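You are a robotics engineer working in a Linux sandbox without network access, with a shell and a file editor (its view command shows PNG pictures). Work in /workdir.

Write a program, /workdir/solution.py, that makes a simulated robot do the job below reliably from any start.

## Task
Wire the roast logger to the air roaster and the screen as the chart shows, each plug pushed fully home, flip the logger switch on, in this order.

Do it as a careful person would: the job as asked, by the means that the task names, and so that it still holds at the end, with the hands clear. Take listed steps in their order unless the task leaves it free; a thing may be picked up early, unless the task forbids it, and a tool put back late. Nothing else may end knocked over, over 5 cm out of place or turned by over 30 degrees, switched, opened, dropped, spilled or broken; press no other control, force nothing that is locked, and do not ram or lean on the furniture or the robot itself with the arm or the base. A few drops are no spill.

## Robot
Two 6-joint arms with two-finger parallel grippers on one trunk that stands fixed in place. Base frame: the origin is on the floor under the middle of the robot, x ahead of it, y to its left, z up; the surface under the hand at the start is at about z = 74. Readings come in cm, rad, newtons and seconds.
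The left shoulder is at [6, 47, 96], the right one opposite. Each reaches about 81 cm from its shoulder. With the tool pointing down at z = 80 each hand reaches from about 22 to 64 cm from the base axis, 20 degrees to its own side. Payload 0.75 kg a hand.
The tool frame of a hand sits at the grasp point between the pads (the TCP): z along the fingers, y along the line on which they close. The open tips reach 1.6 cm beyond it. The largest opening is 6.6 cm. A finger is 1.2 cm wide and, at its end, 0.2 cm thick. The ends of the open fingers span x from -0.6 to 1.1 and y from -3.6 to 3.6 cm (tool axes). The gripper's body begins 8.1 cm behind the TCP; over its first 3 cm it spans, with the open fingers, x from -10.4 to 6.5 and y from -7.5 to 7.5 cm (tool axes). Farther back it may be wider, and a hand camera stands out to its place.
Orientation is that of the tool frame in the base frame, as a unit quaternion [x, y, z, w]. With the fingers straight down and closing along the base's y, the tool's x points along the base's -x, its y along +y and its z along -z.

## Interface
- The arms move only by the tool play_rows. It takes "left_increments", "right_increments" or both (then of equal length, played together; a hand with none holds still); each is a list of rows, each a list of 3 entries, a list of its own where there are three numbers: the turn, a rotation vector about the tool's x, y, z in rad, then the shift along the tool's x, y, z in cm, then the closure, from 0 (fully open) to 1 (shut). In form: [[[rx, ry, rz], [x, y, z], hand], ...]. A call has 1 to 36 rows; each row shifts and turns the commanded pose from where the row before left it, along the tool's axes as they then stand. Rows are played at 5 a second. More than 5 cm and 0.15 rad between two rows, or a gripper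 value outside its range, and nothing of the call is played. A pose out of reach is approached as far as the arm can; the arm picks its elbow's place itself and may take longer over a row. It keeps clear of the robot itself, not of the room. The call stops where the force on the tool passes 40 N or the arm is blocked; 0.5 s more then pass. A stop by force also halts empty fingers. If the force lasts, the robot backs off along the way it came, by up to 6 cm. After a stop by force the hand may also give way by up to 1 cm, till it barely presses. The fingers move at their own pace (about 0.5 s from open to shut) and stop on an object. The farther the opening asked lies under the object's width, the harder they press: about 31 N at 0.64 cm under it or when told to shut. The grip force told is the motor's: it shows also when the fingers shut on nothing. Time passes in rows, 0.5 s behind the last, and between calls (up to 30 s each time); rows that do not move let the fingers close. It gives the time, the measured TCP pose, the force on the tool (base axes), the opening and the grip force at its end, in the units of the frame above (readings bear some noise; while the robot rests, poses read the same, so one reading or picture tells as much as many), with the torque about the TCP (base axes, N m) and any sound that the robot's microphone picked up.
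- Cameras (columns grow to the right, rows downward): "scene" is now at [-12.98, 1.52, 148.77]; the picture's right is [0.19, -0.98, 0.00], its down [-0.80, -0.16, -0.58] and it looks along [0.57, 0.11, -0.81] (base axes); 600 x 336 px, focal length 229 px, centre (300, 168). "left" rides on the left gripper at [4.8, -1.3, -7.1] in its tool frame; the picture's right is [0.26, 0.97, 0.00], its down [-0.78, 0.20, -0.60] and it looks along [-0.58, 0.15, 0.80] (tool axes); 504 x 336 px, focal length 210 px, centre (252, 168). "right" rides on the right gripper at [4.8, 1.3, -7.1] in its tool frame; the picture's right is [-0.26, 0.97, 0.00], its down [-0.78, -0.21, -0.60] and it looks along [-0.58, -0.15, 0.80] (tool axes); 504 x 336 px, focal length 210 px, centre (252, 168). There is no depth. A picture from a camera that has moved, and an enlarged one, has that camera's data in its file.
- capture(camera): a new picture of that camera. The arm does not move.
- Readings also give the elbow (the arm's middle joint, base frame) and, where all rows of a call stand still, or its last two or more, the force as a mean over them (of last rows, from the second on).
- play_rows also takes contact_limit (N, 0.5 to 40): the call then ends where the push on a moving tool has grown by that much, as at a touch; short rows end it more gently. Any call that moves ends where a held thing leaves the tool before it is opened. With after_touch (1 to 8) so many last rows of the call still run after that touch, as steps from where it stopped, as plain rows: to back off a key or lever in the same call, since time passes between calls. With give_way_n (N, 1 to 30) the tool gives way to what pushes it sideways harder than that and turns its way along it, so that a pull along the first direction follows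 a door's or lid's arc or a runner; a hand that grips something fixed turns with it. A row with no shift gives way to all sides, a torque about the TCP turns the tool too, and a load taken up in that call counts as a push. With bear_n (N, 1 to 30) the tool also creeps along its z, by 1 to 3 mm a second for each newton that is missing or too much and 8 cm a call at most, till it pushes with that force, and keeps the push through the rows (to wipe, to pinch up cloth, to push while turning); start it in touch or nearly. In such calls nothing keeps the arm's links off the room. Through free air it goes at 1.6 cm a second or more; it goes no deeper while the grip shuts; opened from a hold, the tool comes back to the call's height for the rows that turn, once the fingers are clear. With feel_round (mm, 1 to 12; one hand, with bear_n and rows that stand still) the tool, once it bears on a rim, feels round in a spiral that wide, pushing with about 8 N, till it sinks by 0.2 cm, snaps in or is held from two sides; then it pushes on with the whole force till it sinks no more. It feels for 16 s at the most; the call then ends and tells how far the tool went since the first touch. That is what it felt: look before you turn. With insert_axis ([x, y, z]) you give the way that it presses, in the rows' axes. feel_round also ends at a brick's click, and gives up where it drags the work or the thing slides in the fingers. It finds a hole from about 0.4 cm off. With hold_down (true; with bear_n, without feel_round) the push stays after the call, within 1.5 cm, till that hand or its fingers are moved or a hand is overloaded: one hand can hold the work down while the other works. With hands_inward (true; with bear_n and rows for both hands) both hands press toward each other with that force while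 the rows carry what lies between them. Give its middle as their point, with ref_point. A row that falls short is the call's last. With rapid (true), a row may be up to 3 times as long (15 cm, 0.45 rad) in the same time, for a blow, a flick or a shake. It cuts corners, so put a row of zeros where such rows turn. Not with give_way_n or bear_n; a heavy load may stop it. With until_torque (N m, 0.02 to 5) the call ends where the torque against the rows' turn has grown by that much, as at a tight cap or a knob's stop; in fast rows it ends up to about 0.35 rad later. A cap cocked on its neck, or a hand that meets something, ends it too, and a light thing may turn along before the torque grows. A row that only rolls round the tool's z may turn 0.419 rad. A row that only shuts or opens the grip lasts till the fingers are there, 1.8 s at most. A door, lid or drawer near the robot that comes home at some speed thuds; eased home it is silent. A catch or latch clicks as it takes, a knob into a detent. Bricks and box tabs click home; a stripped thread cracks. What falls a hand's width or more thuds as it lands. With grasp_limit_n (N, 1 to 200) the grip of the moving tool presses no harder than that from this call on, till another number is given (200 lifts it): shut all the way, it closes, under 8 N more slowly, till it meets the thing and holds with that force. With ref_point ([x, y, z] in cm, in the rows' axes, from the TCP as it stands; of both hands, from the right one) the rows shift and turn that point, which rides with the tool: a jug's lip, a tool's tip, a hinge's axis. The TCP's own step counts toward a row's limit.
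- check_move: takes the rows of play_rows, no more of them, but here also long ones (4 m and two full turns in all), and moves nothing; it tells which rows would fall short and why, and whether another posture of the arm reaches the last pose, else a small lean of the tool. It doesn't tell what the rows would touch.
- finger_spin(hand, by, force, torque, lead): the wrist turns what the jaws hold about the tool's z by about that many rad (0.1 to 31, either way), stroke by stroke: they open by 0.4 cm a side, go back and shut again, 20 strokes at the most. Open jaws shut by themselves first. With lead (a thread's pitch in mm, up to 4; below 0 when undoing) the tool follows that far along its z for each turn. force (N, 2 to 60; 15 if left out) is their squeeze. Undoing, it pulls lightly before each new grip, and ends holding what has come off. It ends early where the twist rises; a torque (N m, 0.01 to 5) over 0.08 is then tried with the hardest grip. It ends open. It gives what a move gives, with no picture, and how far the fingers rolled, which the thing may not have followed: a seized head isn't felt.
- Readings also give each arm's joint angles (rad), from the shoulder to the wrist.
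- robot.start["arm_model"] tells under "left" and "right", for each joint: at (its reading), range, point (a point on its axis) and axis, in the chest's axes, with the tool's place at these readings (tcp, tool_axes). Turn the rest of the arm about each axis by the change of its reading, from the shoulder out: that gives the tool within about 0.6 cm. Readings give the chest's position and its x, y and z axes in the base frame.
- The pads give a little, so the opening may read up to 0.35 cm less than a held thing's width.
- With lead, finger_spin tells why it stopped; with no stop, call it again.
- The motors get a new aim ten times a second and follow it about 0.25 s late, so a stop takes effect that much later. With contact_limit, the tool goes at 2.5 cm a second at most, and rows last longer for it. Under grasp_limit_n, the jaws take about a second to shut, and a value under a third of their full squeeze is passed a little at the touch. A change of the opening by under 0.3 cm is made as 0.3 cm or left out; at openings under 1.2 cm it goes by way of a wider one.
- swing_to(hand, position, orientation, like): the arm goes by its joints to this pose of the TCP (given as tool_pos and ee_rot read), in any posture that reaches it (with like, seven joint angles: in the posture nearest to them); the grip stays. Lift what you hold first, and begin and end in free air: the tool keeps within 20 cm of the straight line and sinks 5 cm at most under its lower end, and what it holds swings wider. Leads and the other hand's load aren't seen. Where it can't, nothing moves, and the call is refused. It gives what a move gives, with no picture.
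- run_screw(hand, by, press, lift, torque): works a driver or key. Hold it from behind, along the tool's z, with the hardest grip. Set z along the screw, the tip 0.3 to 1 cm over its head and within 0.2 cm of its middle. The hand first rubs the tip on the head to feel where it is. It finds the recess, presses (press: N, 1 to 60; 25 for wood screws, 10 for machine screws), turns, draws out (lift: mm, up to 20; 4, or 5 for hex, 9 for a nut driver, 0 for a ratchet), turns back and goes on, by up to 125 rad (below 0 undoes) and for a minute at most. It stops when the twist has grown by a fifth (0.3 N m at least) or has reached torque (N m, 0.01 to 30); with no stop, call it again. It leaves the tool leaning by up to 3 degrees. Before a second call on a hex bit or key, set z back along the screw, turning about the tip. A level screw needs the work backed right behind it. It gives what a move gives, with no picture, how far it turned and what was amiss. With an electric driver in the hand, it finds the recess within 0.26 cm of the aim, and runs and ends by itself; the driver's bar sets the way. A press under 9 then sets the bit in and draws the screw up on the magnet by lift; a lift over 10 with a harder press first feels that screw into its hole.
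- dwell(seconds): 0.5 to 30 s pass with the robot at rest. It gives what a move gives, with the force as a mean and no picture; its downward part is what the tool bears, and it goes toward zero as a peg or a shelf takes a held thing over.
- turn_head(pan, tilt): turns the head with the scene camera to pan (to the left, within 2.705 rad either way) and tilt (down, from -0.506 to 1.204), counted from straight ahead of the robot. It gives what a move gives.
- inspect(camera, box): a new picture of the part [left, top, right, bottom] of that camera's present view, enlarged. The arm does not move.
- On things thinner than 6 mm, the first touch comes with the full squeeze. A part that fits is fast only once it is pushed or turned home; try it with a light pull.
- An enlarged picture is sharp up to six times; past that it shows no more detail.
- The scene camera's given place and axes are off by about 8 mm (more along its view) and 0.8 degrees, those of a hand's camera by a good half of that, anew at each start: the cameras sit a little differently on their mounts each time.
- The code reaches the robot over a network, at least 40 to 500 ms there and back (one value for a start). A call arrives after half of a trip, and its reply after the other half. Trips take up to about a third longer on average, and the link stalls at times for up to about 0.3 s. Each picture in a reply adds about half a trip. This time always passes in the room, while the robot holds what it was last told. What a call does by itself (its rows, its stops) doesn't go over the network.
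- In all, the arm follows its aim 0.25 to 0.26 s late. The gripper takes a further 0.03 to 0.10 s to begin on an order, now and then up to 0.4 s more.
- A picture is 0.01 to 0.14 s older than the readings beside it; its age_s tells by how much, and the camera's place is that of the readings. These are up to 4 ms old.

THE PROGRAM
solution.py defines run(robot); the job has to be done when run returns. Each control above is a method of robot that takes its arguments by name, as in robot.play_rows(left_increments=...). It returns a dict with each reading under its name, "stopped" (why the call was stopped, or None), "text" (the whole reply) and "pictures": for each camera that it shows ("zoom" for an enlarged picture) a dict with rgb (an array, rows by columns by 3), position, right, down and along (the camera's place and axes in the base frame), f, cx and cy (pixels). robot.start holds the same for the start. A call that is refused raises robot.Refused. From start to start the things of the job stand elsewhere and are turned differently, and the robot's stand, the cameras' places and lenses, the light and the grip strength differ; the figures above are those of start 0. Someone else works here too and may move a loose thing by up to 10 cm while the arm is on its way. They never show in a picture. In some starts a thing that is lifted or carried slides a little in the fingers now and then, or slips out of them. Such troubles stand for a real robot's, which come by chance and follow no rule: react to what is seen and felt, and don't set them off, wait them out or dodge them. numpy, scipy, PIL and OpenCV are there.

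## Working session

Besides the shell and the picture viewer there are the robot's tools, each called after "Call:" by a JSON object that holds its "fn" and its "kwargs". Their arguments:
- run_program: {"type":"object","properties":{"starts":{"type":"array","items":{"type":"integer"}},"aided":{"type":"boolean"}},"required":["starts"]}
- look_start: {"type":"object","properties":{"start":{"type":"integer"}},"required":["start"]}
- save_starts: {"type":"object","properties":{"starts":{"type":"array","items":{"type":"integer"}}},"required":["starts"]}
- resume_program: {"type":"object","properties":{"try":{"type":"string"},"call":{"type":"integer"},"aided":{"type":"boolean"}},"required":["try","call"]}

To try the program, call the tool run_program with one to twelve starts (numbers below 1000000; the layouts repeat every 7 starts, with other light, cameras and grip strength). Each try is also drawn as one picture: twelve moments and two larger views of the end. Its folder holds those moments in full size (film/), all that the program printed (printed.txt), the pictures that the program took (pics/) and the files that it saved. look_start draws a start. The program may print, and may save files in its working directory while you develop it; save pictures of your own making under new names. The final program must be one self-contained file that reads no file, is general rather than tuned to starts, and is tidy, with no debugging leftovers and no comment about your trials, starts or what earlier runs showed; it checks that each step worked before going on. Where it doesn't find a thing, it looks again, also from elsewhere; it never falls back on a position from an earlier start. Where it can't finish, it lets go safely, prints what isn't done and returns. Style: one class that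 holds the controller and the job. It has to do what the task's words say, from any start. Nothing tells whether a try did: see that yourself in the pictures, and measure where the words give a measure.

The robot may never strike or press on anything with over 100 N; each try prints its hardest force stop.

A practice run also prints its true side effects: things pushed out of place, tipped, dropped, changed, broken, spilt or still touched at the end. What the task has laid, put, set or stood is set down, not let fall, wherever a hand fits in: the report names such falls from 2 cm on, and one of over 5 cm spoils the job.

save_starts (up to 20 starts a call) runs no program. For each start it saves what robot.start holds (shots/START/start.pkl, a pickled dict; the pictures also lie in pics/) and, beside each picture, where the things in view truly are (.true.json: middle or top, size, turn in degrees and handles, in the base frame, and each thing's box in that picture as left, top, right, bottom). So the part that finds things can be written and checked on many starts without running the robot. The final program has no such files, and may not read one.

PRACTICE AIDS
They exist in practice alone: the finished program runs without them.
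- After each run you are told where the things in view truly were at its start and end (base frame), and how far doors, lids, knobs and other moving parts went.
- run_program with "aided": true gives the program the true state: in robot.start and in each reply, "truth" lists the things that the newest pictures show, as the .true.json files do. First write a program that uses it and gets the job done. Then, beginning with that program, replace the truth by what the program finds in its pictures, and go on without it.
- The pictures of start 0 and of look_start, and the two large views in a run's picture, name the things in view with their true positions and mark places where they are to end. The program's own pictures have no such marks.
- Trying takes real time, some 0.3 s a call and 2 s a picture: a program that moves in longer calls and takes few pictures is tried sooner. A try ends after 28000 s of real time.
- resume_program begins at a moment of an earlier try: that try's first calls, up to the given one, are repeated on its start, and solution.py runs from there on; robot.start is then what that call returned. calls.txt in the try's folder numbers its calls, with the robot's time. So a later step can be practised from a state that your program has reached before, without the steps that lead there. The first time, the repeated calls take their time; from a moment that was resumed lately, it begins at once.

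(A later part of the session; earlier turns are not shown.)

```bash
cd /workdir; sed -n 328,426p src/a_head.py; cat src/c_survey.py
```

```text
    return [(facing * sight + side * np.sqrt(1 - facing ** 2) * np.cross(along, sight)) / distance for side in (-1, 1)]


def plug_outline(shape, eye, gloss):
    """Points on the outline of a plug as seen from an eye, each with its edge's direction, its normal
    and whether it lies on the sleeve."""
    samples = []
    middle, inner = np.array([-shape.body[0] / 2, 0, 0]), np.array(shape.body) / 2 - ROUNDING
    for signs in product((-1, 0, 1), repeat=3):
        if signs.count(0) == 1:
            along, centre = np.eye(3)[signs.index(0)], middle + inner * signs
            for normal in grazing(eye, centre, along, ROUNDING, gloss):
                if (normal * signs >= 0).all():
                    half = inner @ along
                    samples += [(centre + t * along + ROUNDING * normal, along, normal, (0, 0, 0))
                                for t in np.linspace(-half, half, int(12 * half))]
    for t in np.linspace(0.15, 0.85, 5):
        along, centre = np.eye(3)[0], np.array([-shape.body[0] - t * SLEEVE.length, 0, 0])
        radius = SLEEVE.wide + t * (SLEEVE.narrow - SLEEVE.wide)
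        samples += [(centre + radius * normal, along, normal, (1, 1, 1)) for normal in grazing(eye, centre, along, radius, 0)]
    points, along, normals, sleeve = np.array(samples).transpose(1, 0, 2)
    return points, along, normals, sleeve[:, 0] > 0


def cover(view, colour, plug):
    """How well a plug's outline encloses the pixels of its colour: 1 if they fill it and none spill over."""
    shape = PLUGS[LEADS[colour]]
    body, _, cord = plug_parts(shape)
    zones = np.zeros_like(view.hidden)
    for zone, part in enumerate((box_corners(-shape.body[0] - 0.3, np.add(shape.body, 0.6)), body, cord), 1):
        paint_hull(zones, project(view, place(plug, part)), zone)
    zones[view.hidden > 0] = 0
    around, within = (view.masks[colour][zones == zone] for zone in (1, 2))
    return within.sum() / (within.size + 1) - around.sum() / (around.size + 1)


def cord_over(view, plug, first):
    """The angle between a plug and another cord that runs over its top, from x = first on; None if there is none."""
    _, width, height = shape_of(plug).body
    top, own = areas = np.zeros((2, *view.hidden.shape), np.uint8)
    parts = box_corners(first, (0.6 - first, width - 0.3, 0)) + (0, 0, height / 2), plug_parts(shape_of(plug))[2]
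    for area, part in zip(areas, parts):
        paint_hull(area, project(view, place(plug.pose, part)))
    detail = view.f / np.linalg.norm(view.camera[:3, 3] - middle_of(plug))
    body = np.zeros_like(top)
    paint_hull(body, project(view, place(plug.pose, plug_parts(shape_of(plug))[0])))
    body = cv2.erode(body, disc(0.4 * detail)) > (own | view.hidden)
    foreign = other_cords(view, plug.colour)
    if plug.colour != "black" and (body & top).any():
        tests = (view.rgb.max(axis=2), 0.45), (tint(view.rgb, plug.colour, True), 0.4 if HUES[plug.colour] < 40 else 0.1)
        dark, grey = (image < share * np.percentile(image[body & top > 0], 70) for image, share in tests)
        foreign |= opened(dark & grey, 0.25 * detail) & body > 0
    pixels = np.argwhere((foreign & top) > view.hidden)[:, ::-1]
    if len(pixels) < 0.2 * detail ** 2:
        return None
    along = np.diff(project(view, place(plug.pose, [(-3, 0, 0), (0, 0, 0)])), axis=0)[0]
    return np.arctan2(np.std(pixels @ (along[1], -along[0])), np.std(pixels @ along))


def lies_on_top(view, plug):
    """Whether a plug's cord shows without a break, so that no other cord lies on it."""
    detail = view.f / np.linalg.norm(view.camera[:3, 3] - middle_of(plug))
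    lead = np.uint8(view.masks[plug.colour])
    paint_hull(lead, project(view, place(plug.pose, np.vstack(plug_parts(shape_of(plug))))))
    column, row = np.round(project(view, middle_of(plug))).astype(int)
    whole, bridged = (cv2.connectedComponents(cv2.dilate(lead, disc(gap * detail)))[1] for gap in (0, 1.3))
    beyond = lead & (bridged == bridged[row, column]) & (whole != whole[row, column])
    return beyond.sum() < 0.7 * detail ** 2


def shape_of(thing):
    return PLUGS[LEADS[thing.colour]]


def middle_of(plug):
    return place(plug.pose, (-shape_of(plug).body[0] / 2, 0, 0))


def apart(plug, other):
    return np.linalg.norm(middle_of(plug) - middle_of(other))


def alike(plug, other):
    """Whether two sightings show one plug in one pose."""
    return plug.colour == other.colour and apart(plug, other) < 2 and plug.pose[:3, 0] @ other.pose[:3, 0] > 0.85


def grip_on(plug, lean, turn=0.0):
    """The tool's pose in the frame of a plug that it holds by the sides, its fingertips just off the table."""
    length, _, height = shape_of(plug).body
    return pointing((0.3 * np.cos(turn) - length / 2, 0, 0.35 - height / 2), turn, lean) @ inverse(pose(FINGERTIP))


def pinch_behind(plug, lean, turn):
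    """The tool's pose in the frame of a plug whose cord it pinches just behind the sleeve."""
    length, _, height = shape_of(plug).body
    return pointing((-length - 2.1, 0, 0.15 - height / 2), turn, lean) @ inverse(pose(FINGERTIP))


    # ------------------------------------------------------------------------------ the devices

    def find_device_edges(self, view):
        """The lines along which large things meet the table on the robot's side."""
        near, left, scale = 24.0, 52.0, 4
        plan = straighten(view, view.rgb, (near, left, self.table), (0, -1, 0), (1, 0, 0), (2 * left, 46), scale)
        _, saturation, value = hsv(plan)
        wood = np.median(saturation[:20 * scale]), np.median(value[:20 * scale])
        edges = []
        for dark, mask in ((False, (saturation < 0.7 * wood[0]) & (value > 0.7 * wood[1])),
                           (True, value < 0.5 * wood[1])):
            for blob in blobs(opened(~opened(~mask, 1.2 * scale).astype(bool), 3 * scale), 50 * scale ** 2):
                columns = np.nonzero(blob.mask.any(axis=0))[0]
                rows = blob.mask[:, columns].argmax(axis=0)
                on_line = max((np.abs(rows - slope * columns - offset) < 0.5 * scale
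                               for slope in np.arange(-0.4, 0.41, 0.04)
                               for offset in np.percentile(rows - slope * columns, [10])), key=np.sum)
                if on_line.sum() < 7 * scale or not 0 < np.median(rows[on_line]) < 40 * scale:
                    continue
                slope, offset = np.polyfit(columns[on_line], rows[on_line], 1)
                first, last = columns[np.abs(rows - slope * columns - offset) < 2.5 * scale][[0, -1]]
                middle = (first + last) / 2
                position = near + (slope * middle + offset) / scale, left - middle / scale, self.table + SOCKET_HEIGHT
                edges.append(Record(pose=level(position, np.arctan(slope)), width=(last - first) / scale, dark=dark))
        return edges

    def read_front(self, edge):
        """Find the sockets on a front, as the best row of marks that keep their pitch; None if there are none."""
        view = self.look("scene", place(edge.pose, (0, 0, 1.5)), 6)
        scale, half, top, kinds = 20, edge.width / 2 + 3, 3.0, list(HOLES)
        image = front_picture(view, whiteness(view.rgb), edge.pose, half, top, (2 * half, 9), scale)
        scores = np.array([similarity(image, blur(socket_template(HOLES[kind], edge.dark, (3.2, 1.8), scale), 1.0))
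                           for kind in kinds])
        scores[:, cv2.morphologyEx(image, cv2.MORPH_GRADIENT, disc(scale))[18:-17, 32:-31] < 30] = 0
        best, marks = scores.max(axis=0), []
        for row, column in np.argwhere((best > 0.55) & (best == ndimage.maximum_filter(best, (scale, 3 * scale)))):
            kind = scores[:, row, column].argmax()
            u, v, score = peak(np.pad(scores[kind], 1)[row:row + 3, column:column + 3])
            marks.append(Record(kind=kinds[kind], y=half - 1.6 - (column + u - 1) / scale,
                                z=top - 0.9 - (row + v - 1) / scale, score=score))
        rows = [[mark] for mark in marks]
        for row in rows:
            for mark in sorted(marks, key=lambda mark: -mark.y):
                if abs(row[-1].y - mark.y - SOCKET_PITCH) < 0.5 and abs(row[-1].z - mark.z) < 0.6:
                    row.append(mark)
        if not rows:
            return None
        row = max(rows, key=lambda row: sum(mark.score - 0.5 for mark in row))
        pixels = project(view, place(edge.pose, [(0, mark.y, mark.z) for mark in row]))
        points = np.array([on_plane(view, pixel, level((0, 0, self.table + SOCKET_HEIGHT))) for pixel in pixels])
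        yaw = np.arctan2(*(points[0] - points[-1])[:2] * (-1, 1)) if len(row) > 1 else yaw_of(edge.pose)
        front = Record(view=view, dark=edge.dark, kinds=[mark.kind for mark in row], pixels=pixels,
                       lefts=SOCKET_PITCH * ((len(row) - 1) / 2 - np.arange(len(row))), pose=level(points.mean(axis=0), yaw))
        front.foot = self.trace_foot(view, front.pose, edge.width)
        return front

    @staticmethod
    def trace_foot(view, front, width):
        """Two pixels, left and right, on the line where a front meets the wood."""
        line = [(0, y, -SOCKET_HEIGHT) for y in np.linspace(0.33, -0.33, 25) * width]
        warmth = view.rgb[..., 0].astype(np.float32) - view.rgb[..., 2]
        pixels, _ = find_edges(warmth, project(view, place(front, line)), np.tile([0.0, 1.0], (25, 1)), 14, 0)
        slope, offset = theilslopes(pixels[:, 1], pixels[:, 0], method="joint")[:2]
        return np.array([(u, slope * u + offset) for u in pixels[[0, -1], 0]])

    def fit_scene_camera(self, fronts, free_fronts):
        """Correct the head camera by the sockets it sees; free fronts are moved to suit it instead."""
        head = fronts[0].view.given

        def error(x):
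            return head @ pose(x[:3], x[3:6]) @ inverse(head)

        def placed(x, k):
            return level(np.r_[x[6 + 3 * k:8 + 3 * k], self.table + SOCKET_HEIGHT], x[8 + 3 * k])

        def residual(x):
            misses = [np.diff(x[8::3]) / 0.005]
            for k, front in enumerate(fronts):
                front.view.camera = error(x) @ front.view.given
                sockets = project(front.view, place(placed(x, k), np.outer(front.lefts, (0, 1, 0))))
                left, right = (place(inverse(placed(x, k)), on_plane(front.view, pixel, level((0, 0, self.table))))
                               for pixel in front.foot)
                misses += [(sockets - front.pixels).ravel() / 0.25, [(left[0] - right[0]) / 0.07]]
            return np.concatenate(misses)

        mean = np.r_[np.zeros(6), np.ravel([np.r_[front.pose[:2, 3], yaw_of(front.pose)] for front in fronts])]
        spread = np.r_[0.8, 0.8, 1.3, [0.014] * 3, ([10, 10, 0.5] if free_fronts else [0.1, 0.1, 0.005]) * len(fronts)]
        x, _ = fuse(mean, np.diag(spread ** 2), residual)
        self.scene_error = error(x)
        for k, front in enumerate(fronts):
            front.view.camera = self.scene_error @ front.view.given
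            if free_fronts:
                front.pose = placed(x, k)

    def learn_front(self, front):
        """Make the sockets of a front, and the marks by which a hand camera will know it."""
        front.marks, grey = [], whiteness(front.view.rgb)
        for kind, left, pixel in zip(front.kinds, front.lefts, front.pixels):
            for offset, radius in HOLES[kind]:
                size = (1.0, 1.0) if radius else (1.9, 1.6)
                template = blur(socket_template([(0, radius)], front.dark, size, FRONT_SCALE), 1.0)
                front.marks.append(Record(y=left + offset, z=0.0, template=template, label=False))
            upright = front.pose @ pose(turn=(0, np.pi / 2, 0))
            here = level(on_plane(front.view, pixel, upright), yaw_of(front.pose))
            label = front_picture(front.view, grey, here, 2.6, LABEL_RISE + 0.8, (5.2, 1.6))
            ink = np.clip((label - np.median(label)) * (1 if front.dark else -1), 0, None)
            ink[:, :8] = ink[:, -8:] = 0
            columns = np.nonzero(ink.max(axis=0) > 0.5 * ink.max())[0]
            cuts = np.linspace(columns[0], columns[-1], 1 + max(1, round(np.ptp(columns) / 50))).astype(int)
            for first, last in zip(cuts[:-1] - 6, cuts[1:] + 7):
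                front.marks.append(Record(y=left + 2.6 - (first + last) / 2 / FRONT_SCALE, z=LABEL_RISE,
                                          template=label[:, first:last].copy(), label=True))
            self.sockets.append(Record(front=front, kind=kind, left=left, pixel=pixel, word=word_shape(ink),
                                       colour=None, way=None, done=False, ajar=None, passed=False, tries=0, fumbles=0))

    def find_devices(self):
        for pan, tilt in ((0, 0.78), (0.1, 0.7), (-0.1, 0.88)):
            self.now = self.robot.turn_head(pan=pan, tilt=tilt)
            fronts = [self.read_front(edge) for edge in self.find_device_edges(self.look("scene"))]
            fronts = [front for front in fronts if front]
            if sorted(kind for front in fronts for kind in front.kinds) == sorted(2 * list(LEADS.values())):
                break
        else:
            raise Trouble("the ten sockets were not found")
        self.fit_scene_camera(fronts, True)
        self.fronts = fronts
        known = len(self.belief)
        shared = np.kron(np.ones((len(fronts),) * 2), np.diag([2.0, 1.5, 0.014, 0.02]) ** 2)
        self.doubt = np.pad(self.doubt, (0, 4 * len(fronts)))
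        self.doubt[known:, known:] = shared + np.diag(np.tile([0.6, 0.4, 0.008, 0.02], len(fronts)) ** 2)
        for front in fronts:
            front.first = len(self.belief)
            self.belief = np.r_[self.belief, front.pose[:2, 3], yaw_of(front.pose), 0]
            self.learn_front(front)

    def front_pose(self, front, belief=None):
        belief = self.belief if belief is None else belief
        x, y, yaw = belief[front.first:front.first + 3]
        return level((x, y, belief[24] + SOCKET_HEIGHT), yaw)

    def socket_pose(self, socket):
        return self.front_pose(socket.front) @ pose((0, socket.left, 0))

    # ------------------------------------------------------------------------------ the chart

    @staticmethod
    def find_chart_lines(rgb):
        """Both ends of each coloured line on the chart, by colour; empty if they are not all seen."""
        _, saturation, value = hsv(rgb)
        paper = blur((saturation < 0.3) & (value > 130), 5)
        found = []
        for colour, hue in HUES.items():
            tint = (np.abs((hsv(rgb)[0] - hue + 90) % 180 - 90) < (7 if hue < 40 else 25)) & (value > 70)
            for blob in blobs(tint & (saturation > (0.4 if hue < 40 else 0.2)), 30):
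                left, _, width, height = blob.box
                if width > max(20, 2.5 * height) and paper[blob.mask].mean() > 0.3:
                    rows, columns = np.nonzero(blob.mask)
                    line = np.polyfit(columns, rows, 1)
                    ends = np.array([[u, np.polyval(line, u)] for u in (left, left + width - 1)])
                    found.append((colour, ends))
        for _, ends in found:
            length = np.linalg.norm(ends[1] - ends[0])
            lines = {colour: other for colour, other in found
                     if (np.abs(other - ends) < (0.3 * length, 1.5 * length)).all()}
            if len(lines) == len(HUES):
                return lines
        return {}

    def read_chart_rows(self, view):
        """The two words that the chart joins by each lead; empty if it cannot be read."""
        lines = self.find_chart_lines(view.rgb)
        if not lines:
            return {}
        order = sorted(lines, key=lambda colour: lines[colour][:, 1].mean())
        heights = np.array([lines[colour][:, 1].mean() for colour in order])
        steps = np.r_[0, np.cumsum(np.round(np.diff(heights) / np.diff(heights).min()))]
        corners = np.array([[(u, 150 + 70 * step) for u in (220, 470)] for step in steps], np.float32)
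        warp, _ = cv2.findHomography(np.concatenate([lines[colour] for colour in order]), corners.reshape(-1, 2))
        sheet = cv2.warpPerspective(view.rgb.max(axis=2), warp, (690, 560), flags=cv2.INTER_CUBIC)
        ink = np.clip(cv2.dilate(blur(sheet, 2), disc(41)) - sheet, 0, None)
        rows = {colour: int(150 + 70 * step) for colour, step in zip(order, steps)}
        free = [150 + 70 * step for step in range(-1, 5) if step not in steps]
        rows["black"] = max(free, key=lambda row: np.percentile(ink[row - 5:row + 6, 250:440].max(axis=0), 10))
        bold = cv2.morphologyEx(ink, cv2.MORPH_OPEN, np.ones((4, 4))) > 0.4 * np.percentile(ink, 99)
        ink = ink * cv2.dilate(bold.astype(np.uint8), disc(7))
        return {colour: [word_shape(ink[row - 8:row + 24, left:left + 172]) for left in (35, 483)]
                for colour, row in rows.items()}

    def read_chart(self):
        """Give each socket the colour of the lead that the chart shows in it."""
        depth = np.mean([front.pose[0, 3] for front in self.fronts]) + 25
        for left, zoom in ((0, 2.2), (35, 2.2), (-35, 2.2), (0, 3.5), (20, 3.5), (-20, 3.5)):
            view = self.look("scene", (depth, left, self.table + 18), zoom)
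            lines = self.find_chart_lines(view.rgb)
            if not lines:
                continue
            ends = np.concatenate(list(lines.values()))
            middle = on_plane(view, (ends.min(axis=0) + ends.max(axis=0)) / 2, pose((depth, 0, 0), (0, np.pi / 2, 0)))
            rows = self.read_chart_rows(self.look("scene", middle, min(6, zoom * 145 / np.ptp(ends[:, 0]))))
            words = [(colour, word) for colour, pair in rows.items() for word in pair]
            if not words:
                continue
            likeness = np.array([[word_likeness(word, socket.word) if socket.kind == LEADS[colour] else -9
                                  for socket in self.sockets] for colour, word in words])
            picked = linear_sum_assignment(-likeness)
            self.note("chart", likeness=likeness, words=words)
            if likeness[picked].min() > 0.4:
                for i, j in zip(*picked):
                    self.sockets[j].colour = words[i][0]
                return
        raise Trouble("the chart could not be read")

    # ------------------------------------------------------------------------------ calibration

    def calibrate_mount(self, hand):
        """Learn how the camera sits on the hand from the outline of the open fingers."""
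        views = []
        for y in (30, 22):
            self.travel(hand, pointing((33, y * SIDE[hand], self.table + 16)))
            views.append(self.look(hand, place(self.tool(hand), (0, 0, 0.6)), 1.7))
        view = views[-1]
        bright = np.max([straighten(other, other.rgb.max(axis=2), *self.pixel_plane(view, other))
                         for other in views], axis=0).astype(np.float32)
        outlines = [finger_outline(side, view.opening) for side in (-1, 1)]
        active = 12 * HANDS.index(hand) + np.arange(6, 12)

        def seen(belief, outline):
            return project(view, outline, self.camera_in_tool(hand, belief))

        light = np.clip((bright - 65) / 25, -1, 1)
        reach, tips = int(view.f / 6), []
        for outline in outlines:
            corners = seen(self.belief, outline)
            drawing = np.ones(bright.shape, np.float32)
            cv2.fillPoly(drawing, [np.round(corners).astype(np.int32)], -1)
            u, v = np.round(corners[2]).astype(int)
            template = drawing[v - 20:v + 50, u - 35:u + 35]
            area = np.pad(light, reach)[v - 20:v + 50 + 2 * reach, u - 35:u + 35 + 2 * reach]
            tips.append(corners[2] + peak(similarity(area, template))[:2] - reach)
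        belief, _ = fuse(self.belief, self.doubt,
                         lambda x: (seen(x, [outline[2] for outline in outlines]) - tips).ravel(), active)

        def samples(belief):
            points, normals = [], []
            for side, outline in zip((-1, 1), outlines):
                corners = seen(belief, outline)
                for k, count in ((0, 12), (1, 5), (3, 10)):
                    along = corners[k + 1] - corners[k]
                    points += [corners[k] + t * along for t in np.linspace(0.15, 0.85, count)]
                    normals += [side * np.array([along[1], -along[0]]) / np.linalg.norm(along)] * count
            return np.array(points), np.array(normals)

        for reach in (10, 6, 3, 2):
            points, normals = samples(belief)
            edges, found = find_edges(bright, points, normals, reach, 4)

            def residual(x):
                return ((samples(x)[0] - edges) * normals).sum(axis=1)[found] / 0.8

            belief, doubt = fuse(self.belief, self.doubt, residual, active)
        self.note("mount", hand=hand, good=(np.abs(residual(belief)) < 1).sum(), errors=self.errors(hand, belief))
        if (np.abs(residual(belief)) < 1).sum() < 0.7 * len(points):
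            return False
        self.belief, self.doubt = belief, doubt
        return True

    @staticmethod
    def pixel_plane(view, other):
        """Arguments by which straighten() lays another enlargement by the same camera over a view."""
        corner = place(other.camera, np.append(-0.5 - view.centre, view.f))
        return corner, other.camera[:3, 0], other.camera[:3, 1], view.rgb.shape[1::-1], 1

    def mark_points(self, front, marks, belief):
        rise = belief[front.first + 3]
        return np.array([(0, mark.y, mark.z + rise * mark.label) for mark in marks])

    def search_front(self, view, front, wide):
        """Where the front seems to be in a hand camera's picture, found from all its marks together."""
        scale, start = (8, self.front_pose(front)) if wide else (20, self.front_pose(front))
        reach = 5.5 if wide else 1.0
        half = front.lefts[0] + 3
        sign = 1 if front.dark else -1

        def ink(image):
            size = disc(0.8 * scale)
            raised = cv2.morphologyEx(sign * image, cv2.MORPH_TOPHAT, size)
            return blur(raised, 0.15 * scale if wide else 0.08 * scale)

        template = ink(front_picture(front.view, whiteness(front.view.rgb), front.pose, half, 3.1, (2 * half, 4.2), scale))
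        grey = blur(whiteness(view.rgb), max(0.5, 0.4 * view.f / 18 / scale))
        free = 1 - cv2.dilate(view.hidden, disc(9)).astype(np.float32)
        free[[0, -1]] = free[:, [0, -1]] = 0
        pivot = on_plane(view, np.array(view.rgb.shape[1::-1]) / 2, start @ pose(turn=(0, np.pi / 2, 0)))
        ray = (pivot - view.camera[:3, 3]) / np.linalg.norm(pivot - view.camera[:3, 3])
        guesses = product(np.arange(-6, 6.1, 1.0), np.radians([-6, -3, 0, 3, 6]), np.radians([-5, 0, 5]))
        best = (-np.inf, start)
        for depth, roll, yaw in guesses if wide else [(0, 0, 0)]:
            guess = pose(pivot + depth * ray, (roll, 0, yaw)) @ pose(-pivot) @ start
            window = guess, half + reach, 3.1 + reach, (2 * (half + reach), 4.2 + 2 * reach), scale
            shown = front_picture(view, free, *window)
            seen = ink(front_picture(view, grey, *window)) * shown
            match = cv2.matchTemplate(seen, template, cv2.TM_CCORR)
            power = (cv2.matchTemplate(seen ** 2, np.ones_like(template), cv2.TM_CCORR) + 10 * scale ** 2)
            share = cv2.matchTemplate(shown, template ** 2, cv2.TM_CCORR) + 0.15 * (template ** 2).sum()
            u, v, score = peak(match / np.sqrt(power * share))
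            if score > best[0]:
                best = score, guess @ pose((0, reach - u / scale, reach - v / scale))
        return best[1]

    def match_marks(self, view, front, guess, reach):
        """The marks that are found near where a guess of the front's pose puts them, and their pixels."""
        distance = np.linalg.norm(view.camera[:3, 3] - guess[:3, 3])
        grey = blur(whiteness(view.rgb), max(0.4, 0.3 * view.f / min(distance, 16) / FRONT_SCALE))
        limit = np.array(view.rgb.shape[1::-1]) - 1
        margin = int(reach * FRONT_SCALE)
        marks, pixels = [], []
        for mark in front.marks:
            height, width = np.array(mark.template.shape) / FRONT_SCALE
            rim = [(0, mark.y + a * width * 0.4, mark.z + b * height * 0.4) for a in (-1, 0, 1) for b in (-1, 0, 1)]
            rim = np.round(project(view, place(guess, rim))).astype(int)
            if (rim < 0).any() or (rim > limit).any() or view.hidden[rim[:, 1], rim[:, 0]].any():
                continue
            edge = margin / FRONT_SCALE
            area = front_picture(view, grey, guess, mark.y + width / 2 + edge, mark.z + height / 2 + edge,
                                 (width + 2 * edge, height + 2 * edge))
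            u, v, score = peak(similarity(area, mark.template))
            if score > 0.6:
                marks.append(mark)
                pixels.append(project(view, place(guess, (0, mark.y + edge - u / FRONT_SCALE,
                                                          mark.z + edge - v / FRONT_SCALE))))
        return marks, np.array(pixels)

    def register(self, view, front, wide=False, learn=True, least=3):
        """Set a hand camera's true pose by the marks on a front, and learn from it; tell if it worked."""
        known = len(self.belief)
        play = np.array([0.0008, 0.0008, 0.0008, 0.002, 0.002, 0.002]) * (1 if learn else 4)
        mean, cov = np.r_[self.belief, np.zeros(6)], np.pad(self.doubt, (0, 6))
        cov[known:, known:] = np.diag(play ** 2)
        active = np.r_[12 * HANDS.index(view.name) + np.arange(12), 24, front.first + np.arange(4), known + np.arange(6)]
        start, guess = view.camera, self.search_front(view, front, wide)
        for reach in (0.45, 0.3, 0.15) if wide else (0.25, 0.12):
            marks, pixels = self.match_marks(view, front, guess, reach)
            if len(marks) < least:
                view.camera = start
                return False
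            distance = np.linalg.norm(place(guess, self.mark_points(front, marks, mean)) - view.camera[:3, 3], axis=1)
            spread = np.array([0.03 if mark.label else 0.012 for mark in marks]) * view.f / distance

            def residual(x):
                points = place(self.front_pose(front, x), self.mark_points(front, marks, x))
                seen = project(view, points, self.true_camera(view, x, x[known:]))
                return ((seen - pixels) / spread[:, None]).ravel()

            x, after = fuse(mean, cov, residual, active)
            view.camera = self.true_camera(view, x, x[known:])
            guess = self.front_pose(front, x)
        good = (np.abs(residual(x)).reshape(-1, 2).max(axis=1) < 2.5).sum()
        surprise = (x - mean) @ np.linalg.solve(cov, x - mean)
        self.note("register", view=view, pixels=pixels, good=good, surprise=surprise, play=x[known:] / play)
        if good < max(least, 0.7 * len(marks)) or surprise > 45:
            view.camera = start
            return False
        if learn:
            self.belief, self.doubt = x[:known], after[:known, :known]
        else:
            view.camera = self.front_pose(front) @ inverse(guess) @ view.camera
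        return True

    def calibrate_arm(self, hand):
        """Learn an arm's joint errors and the places of the fronts from views of the sockets."""
        if not (self.calibrate_mount(hand) or self.calibrate_mount(hand)):
            raise Trouble(f"the {hand} camera does not show the fingers")
        near = [socket for socket in self.sockets
                if self.ease(hand, self.socket_pose(socket) @ pointing((-4, 0, 1), 0, LEAN)) > 0]
        rich = max(self.fronts, key=lambda front: sum(socket.front is front for socket in near))
        middle = np.mean([socket.left for socket in near if socket.front is rich])
        for back, left in ((13, 0), (11, 3), (15, -3), (10, 0)):
            spot = self.front_pose(rich) @ pose((0, middle + left, 0))
            self.travel(hand, spot @ pointing((-back, 0, 6), 0, LEAN))
            if self.register(self.look(hand, place(spot, (0, 0, 1)), 1.6), rich, wide=True, least=7):
                break
        else:
            raise Trouble(f"the {hand} camera does not show the sockets")
        stances = [((-7, 0, 7), 0.0, 0.2), ((-8, 2, 2.5), -0.3, 0.5), ((-8, -2, 3.5), 0.3, 0.42)]
        for front in sorted(self.fronts, key=lambda front: front is not rich):
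            lefts = [socket.left for socket in near if socket.front is front]
            seen = 0
            for k, left in enumerate(np.linspace(lefts[0], lefts[-1], 3) if lefts else []):
                spot = self.front_pose(front) @ pose((0, left, 0))
                for position, yaw, lean in stances[k:] + stances[:k]:
                    if self.ease(hand, spot @ pointing(position, yaw, lean)) > 0:
                        break
                self.travel(hand, spot @ pointing(position, yaw, lean))
                view = self.look(hand, place(spot, (0, 0, 1)), 2.2)
                seen += self.register(view, front) or self.register(view, front, wide=True)
            if lefts and not seen:
                raise Trouble(f"the {hand} camera does not show all the sockets")
        self.park(hand)

    def survey(self):
        for hand in HANDS:
            self.park(hand)
        self.find_devices()
        self.read_chart()
        for hand in HANDS:
            self.calibrate_arm(hand)
        for front in self.fronts:
            front.pose = self.front_pose(front)
        self.fit_scene_camera(self.fronts, False)
```

```bash
cd /workdir; cat src/d_plugs.py src/e_take.py
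```

```text
    # ------------------------------------------------------------------------------ the plugs

    def outline_edges(self, view, colour, tints, plug, reach, gloss):
        """Points of a plug's outline that are in sight, their normals in the picture, the edges found
        within reach of them and whether each was found."""
        shape = PLUGS[LEADS[colour]]
        eye = place(inverse(plug), view.camera[:3, 3])
        points, along, outward, sleeve = plug_outline(shape, eye, gloss)
        pixels, ahead, outside = (project(view, place(plug, points + step)) for step in (0, 0.05 * along, 0.05 * outward))
        normals = (ahead - pixels)[:, ::-1] * (1, -1)
        normals *= np.sign(((pixels - outside) * normals).sum(axis=1, keepdims=True))
        normals /= np.linalg.norm(normals, axis=1, keepdims=True)
        body, _, cord = (project(view, place(plug, part)) for part in plug_parts(shape))
        covered = np.where(sleeve, covers(body, pixels), covers(cord, pixels))
        hidden = view.hidden | cv2.dilate(np.uint8(other_cords(view, colour)), disc(5))
        free = ~covered & (ndimage.map_coordinates(hidden, pixels.T[::-1], order=0, cval=1) == 0)
        edges, found = np.zeros_like(pixels), np.zeros(len(pixels), bool)
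        for part, image in zip((~sleeve, sleeve), tints):
            edges[part], found[part] = find_edges(image, pixels[part], normals[part],
                                                  max(1.5, reach * view.f / np.linalg.norm(eye)), 0.03)
        return points[free], normals[free], centre_edges(view.rgb, edges, normals)[free], found[free]

    def fit_plug(self, view, colour, guess, spread, reaches, on_wood=True):
        """A plug's pose fitted to its outline, with the share of the outline that agrees.

        The spread tells how far the guess may be off, along and about the axes of the body's middle."""
        middle = pose((-PLUGS[LEADS[colour]].body[0] / 2, 0, 0))
        blurred = max(0.4, 0.015 * view.f / np.linalg.norm(guess[:3, 3] - view.camera[:3, 3]))
        tints = [tint(view.rgb, shade, on_wood) for shade in (colour, "black")]

        def moved(x):
            return guess @ middle @ pose(x[:3], x[3:]) @ inverse(middle)

        def fit(gloss):
            x = np.zeros(6)
            for reach in reaches:
                points, normals, edges, found = self.outline_edges(view, colour, tints, moved(x), reach, gloss)
                if found.sum() < 6:
                    return Record(colour=colour, pose=guess, share=0.0)

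                def residual(x):
                    misses = ((project(view, place(moved(x), points)) - edges) * normals).sum(axis=1)
                    return misses[found] / (blurred * max(1, reach / 0.15))

                x, _ = fuse(np.zeros(6), np.diag(np.square(spread) / 4), residual)
            return Record(colour=colour, pose=moved(x), share=(np.abs(residual(x)) < 2).sum() / max(len(points), 25))

        plug = max(map(fit, PLUGS[LEADS[colour]].gloss), key=lambda plug: plug.share)
        plug.merit = plug.share + cover(view, colour, plug.pose)
        return plug

    def fit_held_plug(self, view, colour, guess):
        """The pose of a plug between the fingers, where it may have slid or tipped."""
        plug = self.fit_plug(view, colour, guess, (0.3, 0.15, 0.2, 0.04, 0.15, 0.06), (0.2, 0.1, 0.06), False)
        if plug.merit > 1.6 or colour == "black":
            return plug
        shifts = np.linspace(-0.9, 0.9, 7)
        guesses = [max((guess @ pose((x - 1.5, 0, z), (0, pitch, 0)) @ pose((1.5, 0, 0)) for x, z in product(shifts, shifts[1:-1])),
                       key=lambda other: cover(view, colour, other)) for pitch in np.linspace(-0.6, 0.6, 7)]
        other = max((self.fit_plug(view, colour, other, (0.4, 0.1, 0.3, 0.04, 0.2, 0.04), (0.25, 0.12, 0.06), False)
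                     for other in guesses), key=lambda plug: plug.merit)
        return other if other.merit > plug.merit + 0.15 else plug

    def fit_loose_plug(self, view, colour, guess, reaches):
        """The pose of a plug on the table; cords may hold it tilted, on an edge or even in the air."""
        length, width, height = PLUGS[LEADS[colour]].body
        plug = self.fit_plug(view, colour, guess, (0.4, 0.4, 0.2, 0.03, 0.03, 0.2), reaches)
        middle = place(guess, (-length / 2, 0, 0))
        ray = view.camera[:3, 3] - middle
        tilts = [(0, 0.3, 0), (0.5, 0, 0), (-0.5, 0, 0), (0, -0.2, 0), (0.5, 0.25, 0), (-0.5, 0.25, 0)]
        if view.name in HANDS:
            tilts += [(0, 0.1, 0.8), (0, 0.6, 0), (0, 0.2, 1.7), (0, 0.2, 2.8), (0.6, 0.2, 2.3)]
        for roll, pitch, lift in tilts:
            if plug.share > 0.9 and plug.merit > 1.5:
                break
            rise = lift + (length * np.sin(abs(pitch)) + width * np.sin(abs(roll)) + height * np.cos(roll)) / 2 - 0.1
            tilted = (level(middle + ray * (self.table + rise - middle[2]) / ray[2], yaw_of(guess))
                      @ pose(turn=(0, pitch, 0)) @ pose((length / 2, 0, 0), (roll, 0, 0)))
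            spread = (0.4 + lift / 2, 0.4, 0.2 + lift / 2, 0.3, 0.15, 0.2)
            other = self.fit_plug(view, colour, tilted, spread, reaches)
            plug = other if other.merit > plug.merit + 0.1 else plug
        return plug

    def resting(self, plug):
        """The pose in which a loose plug is gripped: flat on the table, unless a cord plainly holds it up."""
        length, _, height = shape_of(plug).body
        x, y, z = middle_of(plug)
        rise, pitch = z - self.table - height / 2, -np.arcsin(plug.pose[2, 0])
        rise, pitch = (rise, np.clip(pitch, -0.2, 0.25)) if rise > 0.35 else (np.clip(rise, -0.1, 0.15), 0)
        return (level((x, y, self.table + height / 2 + rise), yaw_of(plug.pose))
                @ pose(turn=(0, pitch, 0)) @ pose((length / 2, 0, 0)))

    def match_plug(self, view, colour, masks, spot):
        """The best poses near a spot, with scores, for a plug that lies flat, by masks of its colour and of black."""
        shape, scale, half, reach = PLUGS[LEADS[colour]], 8, 4.5, 1.25
        corner = spot - (half + reach, half + reach, 0)
        own, black = (straighten(view, mask, corner, (1, 0, 0), (0, 1, 0), [2 * (half + reach)] * 2, scale,
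                                 cv2.BORDER_CONSTANT) for mask in masks)
        eye, matches = view.camera[:3, 3] - spot, []
        for yaw in np.radians(np.arange(0, 360, 10)):
            plug = level((0, 0, 0), yaw) @ pose((shape.body[0] / 2, 0, 0))
            body, sleeve, cord = areas = np.zeros((3, int(2 * half * scale), int(2 * half * scale)), np.uint8)
            for area, part in zip(areas, plug_parts(shape)):
                rays = place(plug, part) - eye
                paint_hull(area, ((eye - rays * eye[2] / rays[:, 2:])[:, :2] + half) * scale - 0.5)
            body = cv2.erode(body, disc(3))
            ring = cv2.dilate(body, disc(scale + 2)) > (cv2.dilate(body, disc(3)) | cord)
            sleeve, body, cord = sleeve > body, body > sleeve, cord > cv2.dilate(body | sleeve, disc(5))
            wanted = body / body.sum() - ring / ring.sum() + 0.3 * cord / (cord.sum() + 1)
            u, v, score = peak(np.pad(
                cv2.matchTemplate(own, np.float32(wanted), cv2.TM_CCORR)
                + cv2.matchTemplate(black, np.float32(0.3 * sleeve / (sleeve.sum() + 1)), cv2.TM_CCORR), 1, "edge"))
            matches.append((score, shifted(plug, spot + ((u - 1) / scale - reach, (v - 1) / scale - reach, 0))))
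        matches.sort(key=lambda match: -match[0])
        matches = [match for match in matches if place(match[1], (-5, 0, 0))[0] < self.row_of_fronts]
        best = matches[0]
        reverse = [match for match in matches if match[1][:3, 0] @ best[1][:3, 0] < -0.7]
        return [match for match in [best] + reverse[:1] if match[0] > max(0.55, best[0] - 0.15)]

    def find_plugs(self, view, colour, middle, size):
        """The plugs of a colour that lie on the table within a rectangle."""
        shape, scale = PLUGS[LEADS[colour]], 8
        corner = np.r_[np.asarray(middle[:2]) - np.array(size) / 2, self.table + shape.body[2] / 2]
        detail = view.f / np.linalg.norm(view.camera[:3, 3] - np.r_[middle[:2], self.table])
        foreign = np.uint8(other_cords(view, colour))
        unknown = cv2.dilate(foreign, disc(3)) > cv2.dilate(opened(foreign, 1.1 * detail), disc(5))
        masks = [np.float32(view.masks[shade] * (view.hidden == 0)) for shade in (colour, "black")]
        masks = [np.where(unknown, blur(mask * ~unknown, 0.3 * detail) / (blur(~unknown, 0.3 * detail) + 0.02), mask)
                 for mask in masks]
        plan = straighten(view, masks[0], corner - (3, 3, 0), (1, 0, 0), (0, 1, 0), np.add(size, 6), scale)
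        plan = blur(plan, 0.15 * scale) > 0.45
        if colour == "black":
            plan = plan > cv2.dilate(opened(plan, 3.2 * scale), disc(scale))
        plan = plan[3 * scale:-3 * scale, 3 * scale:-3 * scale]
        plan[:, max(0, int((self.row_of_fronts - 0.7 - corner[0]) * scale)):] = 0
        shown = straighten(view, np.ones_like(view.hidden), corner, (1, 0, 0), (0, 1, 0), size, scale, cv2.BORDER_CONSTANT)
        bulk, plugs = blur(opened(plan * shown, 0.9 * scale), 0.6 * scale), []
        for _ in range(12):
            row, column = np.unravel_index(bulk.argmax(), bulk.shape)
            if bulk[row, column] < 0.5:
                break
            cv2.circle(bulk, (int(column), int(row)), 2 * scale, 0, -1)
            for score, guess in self.match_plug(view, colour, masks, corner + (column / scale, row / scale, 0)):
                plug = self.fit_loose_plug(view, colour, guess, (0.35, 0.2, 0.1))
                plug.score = score + plug.share
                plugs.append(plug)
        return distinct([plug for plug in plugs if plug.score > 1.3 and plug.merit > 0.9])

    @property
    def row_of_fronts(self):
        return min(self.belief[front.first] for front in self.fronts)

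    def survey_plugs(self, colours):
        """The loose plugs of these colours, as the head camera shows them."""
        for hand in HANDS:
            self.park(hand)
        plugs = []
        for y in (34, 0, -34):
            view = self.look("scene", (self.row_of_fronts - 15, y, self.table), 3.5)
            self.note("survey", view=view)
            for colour in colours:
                plugs += self.find_plugs(view, colour, (self.row_of_fronts - 17, y), (34, 44))
        return distinct(plugs)

    def search_plugs(self, colours):
        """The loose plugs of these colours, as the hand cameras show them from above the table."""
        plugs = []
        for hand in HANDS:
            self.closure[hand] = 0.0
            for back, out in ((12, 44), (12, 30), (12, 16), (12, 3), (24, 8), (24, 24), (24, 40)):
                spot = np.array([self.row_of_fronts - back, SIDE[hand] * out, self.table])
                above = pointing(spot + (0, 0, 13), 0, 0.3)
                if self.ease(hand, above) > 0:
                    self.travel(hand, above)
                    view = self.look(hand, spot, 1.4)
                    plugs += [plug for colour in colours for plug in self.find_plugs(view, colour, spot, (26, 22))]
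            self.park(hand)
        return distinct(plugs)

    # ------------------------------------------------------------------------------ taking a plug

    def comfort(self, hand, tool, margin=0.0):
        """How easily an arm brings the tool to a pose and draws it back; below 0 it cannot.

        The gripper has to stay before the fronts, or a little behind them above the cases, by a margin."""
        points = place(tool, gripper_hull())
        room = np.where(points[:, 2] < self.table + CASE_HEIGHT + 0.5, 0.0, np.where(points[:, 1] > 0, 6.0, 5.0))
        mouths = np.array(sorted(self.socket_pose(socket)[1::-1, 3].tolist() for socket in self.sockets))
        if (points[:, 0] + margin > np.interp(points[:, 1], *mouths.T) + room).any():
            return -1.0
        plugged = [place(self.socket_pose(socket), (-2.2, 0, 0)) for socket in self.sockets if socket.done]
        if tool[2, 3] < self.table + 3.5 and any((np.abs(points - plug) < (2.4, 1.4, 0.9)).all(axis=1).any() for plug in plugged):
            return -1.0
        return min(self.ease(hand, tool), self.ease(hand, tool @ pose((0, 0, -7))))

    def direct_way(self, plug, socket):
        """The hand that serves a socket, and the grip that suits it best to take a plug and put it in there."""
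        ways = [Record(hand=hand, grip=grip_on(plug, LEAN + more), pinch=False, cost=0.3 * abs(more))
                for hand in HANDS for more in (0.0, 0.13, -0.13, 0.24, -0.24)]
        for way in ways:
            way.ease = self.comfort(way.hand, self.socket_pose(socket) @ way.grip)
        hand = max(ways, key=lambda way: way.ease).hand
        ways = [way for way in ways if way.hand == hand]
        for way in ways:
            way.ease = min(way.ease, self.comfort(hand, self.resting(plug) @ way.grip))
        return max(ways, key=lambda way: min(way.ease, 0.18) - way.cost * (way.ease > 0) + (way.ease > 0))

    def steer(self, hand, *goals):
        """Go in short steps through some poses of the tool."""
        for goal in goals:
            if not self.nudge(hand, goal @ inverse(self.tool(hand))):
                raise Trouble(f"the {hand} hand was stopped on its way down")

    def look_closer(self, hand, plug):
        """Find a loose plug again with the hand's camera, along with any cord that runs over it."""
        view = self.look(hand, middle_of(plug), 2)
        near = self.find_plugs(view, plug.colour, middle_of(plug), (10, 10))
        self.note("hover", view=view, plugs=near)
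        for other in near:
            if alike(plug, other):
                return other, cord_over(view, other, 0.2 - shape_of(other).body[0])
        self.doubted.append(plug)
        self.seen_close = near
        raise Trouble(f"the {plug.colour} plug is not where it was seen")

    def reach_for(self, plug, way, opening):
        """Bring the open fingers round a plug by sight; gives the plug, and how far to draw it back.

        The fingers go down shut and open just above the plug, so that no cord gets between them. Where
        a cord runs across the plug, they come in low from behind and push that cord ahead of them."""
        def stance(offset):
            return self.resting(plug) @ pose(offset) @ way.grip

        hand, away = way.hand, -way.grip[:3, 2]
        self.closure[hand] = 0.95
        self.travel(hand, stance(13 * away), stance(8 * away))
        plug, crossing = self.look_closer(hand, plug)
        shut, wide, last, back = [3.8 * away, 2.1 * away], [], [0.9 * away], 3.5
        if crossing and crossing > 0.55 and away[0] < -0.15 and not way.pinch and self.comfort(hand, stance((-4, 0, 1))) > 0:
            shut, wide, last, back = [(-4, 0, 4.5), (-2.2, 0, 1.35)], [(-1.6, 0, 1.0), (-0.3, 0, 0.8)], [(0, 0, 0.35)], 6.5
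        self.steer(hand, *map(stance, shut))
        self.set_opening(hand, opening)
        self.steer(hand, *map(stance, wide))
        view = self.look(hand, middle_of(plug), 3)
        closer = self.fit_loose_plug(view, plug.colour, self.resting(plug), (0.3, 0.15, 0.08))
        self.note("near", view=view, plugs=[closer], crossing=str(crossing), back=back, share=closer.share, p=closer.pose[:3, 3], r=Rotation.from_matrix(closer.pose[:3, :3]).as_euler("ZYX"))
        if closer.share > 0.55:
            plug = closer
        elif moved := [other for other in self.find_plugs(view, plug.colour, middle_of(plug), (8, 8)) if alike(plug, other)]:
            plug, last = moved[0], [2.1 * away, 0.9 * away]
        self.steer(hand, *map(stance, last), stance((0, 0, 0)))
        self.note("miss", d=(inverse(stance((0, 0, 0))) @ self.tool(hand))[:3, 3])
        self.doubted, self.seen_close = [], []
        return plug, back

    def lift(self, back):
        """Lift what is held; it is drawn back first, so that it hooks no cord."""
        hand, behind = self.held.hand, -level((0, 0, 0), yaw_of(self.held.rest))[:3, 0]
        here = self.tool(hand)
        path = [shifted(here, behind * far + (0, 0, up)) for far, up in ((1, 0.9), (back, 1.6), (back, 6))]
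        if self.comfort(hand, path[1]) < 0:
            path = [here @ pose((0, 0, -2.5)), shifted(here, (-1.5, 0, 6))]
        path[-1][0, 3] = min(path[-1][0, 3], self.row_of_fronts - 10)
        self.travel(hand, *path, stride=2.0)
        self.note("lifted", f=np.array(self.now[hand + "_force"]), width=self.now[hand + "_width"])
        self.check_hold()
        if self.now[hand + "_force"][2] < -13:
            raise Trouble(f"the {self.held.colour} plug is caught on a cord")

    def take(self, plug, way, clearance):
        """Take a loose plug so that it sits square in the fingers, with no other cord on it."""
        plug, back = self.reach_for(plug, way, shape_of(plug).body[1] + 2 * clearance)
        self.shut_on(way.hand, plug, way.grip, self.resting(plug))
        self.lift(back)
        if cord_over(*self.measure_hold(), -2.4):
            raise Trouble(f"the {plug.colour} plug is caught on a cord")

    def take_roughly(self, plug, way, clearance):
        """Take a loose plug, or its cord, just well enough to lay it elsewhere."""
        plug, back = self.reach_for(plug, way, way.span + 2 * clearance)
        width = self.set_opening(way.hand, 0)
        self.note("shut", width=width)
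        if not 0.1 < width < (1.0 if way.pinch else np.hypot(*shape_of(plug).body[1:])):
            raise Trouble(f"the fingers did not close on the {plug.colour} lead alone")
        self.held = Record(hand=way.hand, colour=plug.colour, grip=way.squared, rest=self.resting(plug), least=0.08)
        self.lift(back)

    def shut_on(self, hand, plug, grip, rest):
        """Close the fingers on a plug, which sets it square between them; rest is where it may be laid down."""
        width = self.set_opening(hand, 0)
        self.note("shut", width=width)
        if abs(width + 0.1 - shape_of(plug).body[1]) > 0.15:
            raise Trouble(f"the fingers did not close on the {plug.colour} plug alone")
        seat = inverse(self.tool(hand)) @ plug.pose
        across = np.array([0, np.sign(seat[1, 1]), 0])
        along = seat[:3, 0] * (1, 0, 1) / np.hypot(seat[0, 0], seat[2, 0])
        seat[:3] = np.column_stack([along, across, np.cross(along, across), seat[:3, 3] * (1, 0, 1)])
        self.held = Record(hand=hand, colour=plug.colour, grip=grip, rest=rest, least=0.8, seat=seat, seen=False, sure=False)

    def check_hold(self):
        if self.held and self.now[self.held.hand + "_width"] < self.held.least:
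            colour, self.held = self.held.colour, None
            raise Trouble(f"the {colour} plug slipped out of the fingers")

    def measure_hold(self):
        """See how the plug sits in the fingers, since it may slide there; gives the picture and the plug in it."""
        self.check_hold()
        held = self.held
        view = self.look(held.hand, place(self.tool(held.hand) @ held.seat, (-0.3, 0, 0)), 2.3)
        guess = view.camera @ inverse(self.camera_in_tool(held.hand)) @ held.seat
        plug = self.fit_held_plug(view, held.colour, guess)
        # The distance from the camera shows only in the outline's size, so small changes of it are not trusted.
        shift = plug.pose[:3, 3] - guess[:3, 3]
        ray = guess[:3, 3] - view.camera[:3, 3]
        along = shift @ ray / np.linalg.norm(ray)
        across = np.sqrt(max(0.0, shift @ shift - along ** 2))
        change = inverse(guess) @ plug.pose
        slid = across > 0.08 or abs(along) > 0.35 or np.linalg.norm(turn_of(change)) > 0.07
        self.note("hold", view=view, plugs=[plug], share=plug.share, merit=plug.merit, along=along, across=across, r=turn_of(change), slid=slid)
        held.sure = plug.share > 0.45
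        if (plug.share > 0.8 or plug.merit > 1.4) and (slid or not held.seen):
            held.seat, held.seen = held.seat @ change, True
        return view, plug

    def let_go(self, hand, wider=1.0):
        """Open a little, and draw the fingers back and up."""
        self.set_opening(hand, min(FULL_OPENING, self.now[hand + "_width"] + wider))
        self.held = None
        here = self.tool(hand)
        self.command(hand, [self.as_read(hand, shifted(here, shift)) for shift in ((-0.5, 0, 2.5), (-2, 0, 7))], 1.5)

    def lay_down(self, spot):
        """Lay the held plug on the table at a pose; its cord may turn it, so the fingers open wider than its diagonal."""
        hand, tool = self.held.hand, spot @ self.held.grip
        self.travel(hand, *(shifted(tool, (-back, 0, up)) for back, up in ((2, 6.5), (0, 2))), stride=2.5)
        for up in (0.7, 0.1):
            self.nudge(hand, shifted(tool, (0, 0, up)) @ inverse(self.tool(hand)))
        self.let_go(hand, 2.6)

    def free_spots(self, plug, middle, yaws):
        """Poses about some y of the table at which a plug may be laid, the freest of cords first."""
        shape, scale, near, right = shape_of(plug), 5, self.row_of_fronts - 30, middle - 30
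        view = self.look("scene", (self.row_of_fronts - 15, middle, self.table), 3.5)
        value = view.rgb.max(axis=2)
        taken = np.float32(np.any([*view.masks.values(), value < 0.62 * np.median(value)], axis=0))
        plan = straighten(view, taken, (near, right, self.table + 0.3), (1, 0, 0), (0, 1, 0), (30, 60), scale)
        room = ndimage.distance_transform_edt(blur(plan, 1) < 0.3) / scale
        length, width = shape.body[:2]
        outline = [(x, 0, 0) for x in (1.2, -length - 1.2)]
        outline += [(x, side * width / 2, 0) for x in np.linspace(0, -length, 4) for side in (-1, 0, 1)]
        outline += [(-length / 2, side * (width / 2 + 0.7), 0) for side in (-1, 1)]
        spots = []
        for back, y, yaw in product(np.arange(7, 21), np.arange(-14, 15), yaws):
            spot = level((self.row_of_fronts - back, middle + y, self.table + shape.body[2] / 2), yaw)
            columns, rows = ((place(spot, outline)[:, :2] - (near, right)) * scale).astype(int).T
            spots.append((min(room[rows, columns].min(), 2.0) - 0.04 * abs(y) - 0.04 * abs(back - 13) - 0.3 * abs(yaw), spot))
        return [spot for _, spot in sorted(spots, key=lambda spot: -spot[0])]

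    def ways_to_shift(self, plug, stubborn):
        """The ways in which a hand can take a plug or its cord to lay it elsewhere, the best first.

        A stubborn plug is rather taken by its cord."""
        ways = []
        for hand, lean, turn, pinch in product(HANDS, (LEAN, 0.65, 0.2, 0.0), (0.0, np.pi), (False, True)):
            for skew in (0.0, 0.45, -0.45, 0.85, -0.85)[:5 if pinch else 3]:
                grip, squared = ((pinch_behind if pinch else grip_on)(plug, lean, turn + more) for more in (skew, 0))
                span = 1.6 if pinch else (shape_of(plug).body[1] + 1.2 * abs(np.sin(skew))) / np.cos(skew)
                ways.append(Record(hand=hand, grip=grip, squared=squared, pinch=pinch, span=span,
                                   ease=self.comfort(hand, self.resting(plug) @ grip),
                                   cost=0.1 * abs(lean - LEAN) + 0.03 * turn + 0.25 * abs(skew) + 0.3 * (pinch != stubborn)))
        return sorted((way for way in ways if way.ease > 0), key=lambda way: way.cost - min(way.ease, 0.15))

    def shift(self, plug, spots, suits=lambda spot: True, clearance=0.5, stubborn=False):
        """Lay a plug at the first of some spots that suits and that a hand can manage; tell if there was one."""
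        def able(way, spot):
            tool = spot @ way.squared
            return abs(yaw_of(tool @ pointing((0, 0, 0)))) < 1.7 and self.comfort(way.hand, tool) > 0.08

        ways = self.ways_to_shift(plug, stubborn)
        for spot, way in ((spot, way) for first in (0, 6) for spot in spots[:120] for way in ways[first:first + 6]):
            if able(way, spot) and suits(spot):
                self.note("pass", hand=way.hand, pinch=way.pinch, span=way.span, spot=spot[:3, 3], yaw=yaw_of(spot), lean=np.arcsin(np.hypot(*way.grip[:2, 2])))
                self.take_roughly(plug, way, clearance)
                self.lay_down(spot)
                return True
        return False

    def pass_on(self, plug, socket, clearance, stubborn, again):
        """Lay a plug where the hand that serves its socket can take it, or at least nearer to that;
        one that faces the robot may first have to be laid crosswise."""
        def ready(spot):
            swing = np.clip((spot[1, 3] - here) / 25, -0.75, 0.75)  # the cord turns the plug once it is let go
            yaws = [yaw_of(spot), yaw_of(spot) + swing] + [np.clip(yaw + swing, -1.1, 1.1)] * again
            return all(self.direct_way(Record(colour=plug.colour, pose=level(spot[:3, 3], turned)), socket).ease > 0.05
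                       for turned in yaws)

        def spots(middle, yaws):
            return [spot for spot in self.free_spots(plug, middle, yaws) if side * spot[1, 3] > least]

        here, there, yaw = plug.pose[1, 3], self.socket_pose(socket)[1, 3], yaw_of(plug.pose)
        side = SIDE[self.direct_way(plug, socket).hand]
        least = min(side * here + 2, 3) if again else -np.inf  # a second try has to get nearer to that hand
        middle = np.clip(here, there - 10, there + 10) if here * there > 0 else 0.0
        halfway = (middle, [np.copysign(np.pi / 2, yaw)]) if abs(yaw) > 1.7 else (middle / 2, FORWARD)
        if not (self.shift(plug, spots(middle, FORWARD), ready, clearance, stubborn)
                or self.shift(plug, spots(*halfway), clearance=clearance, stubborn=stubborn)):
            raise Trouble(f"no hand can take the {plug.colour} plug where it lies")
```

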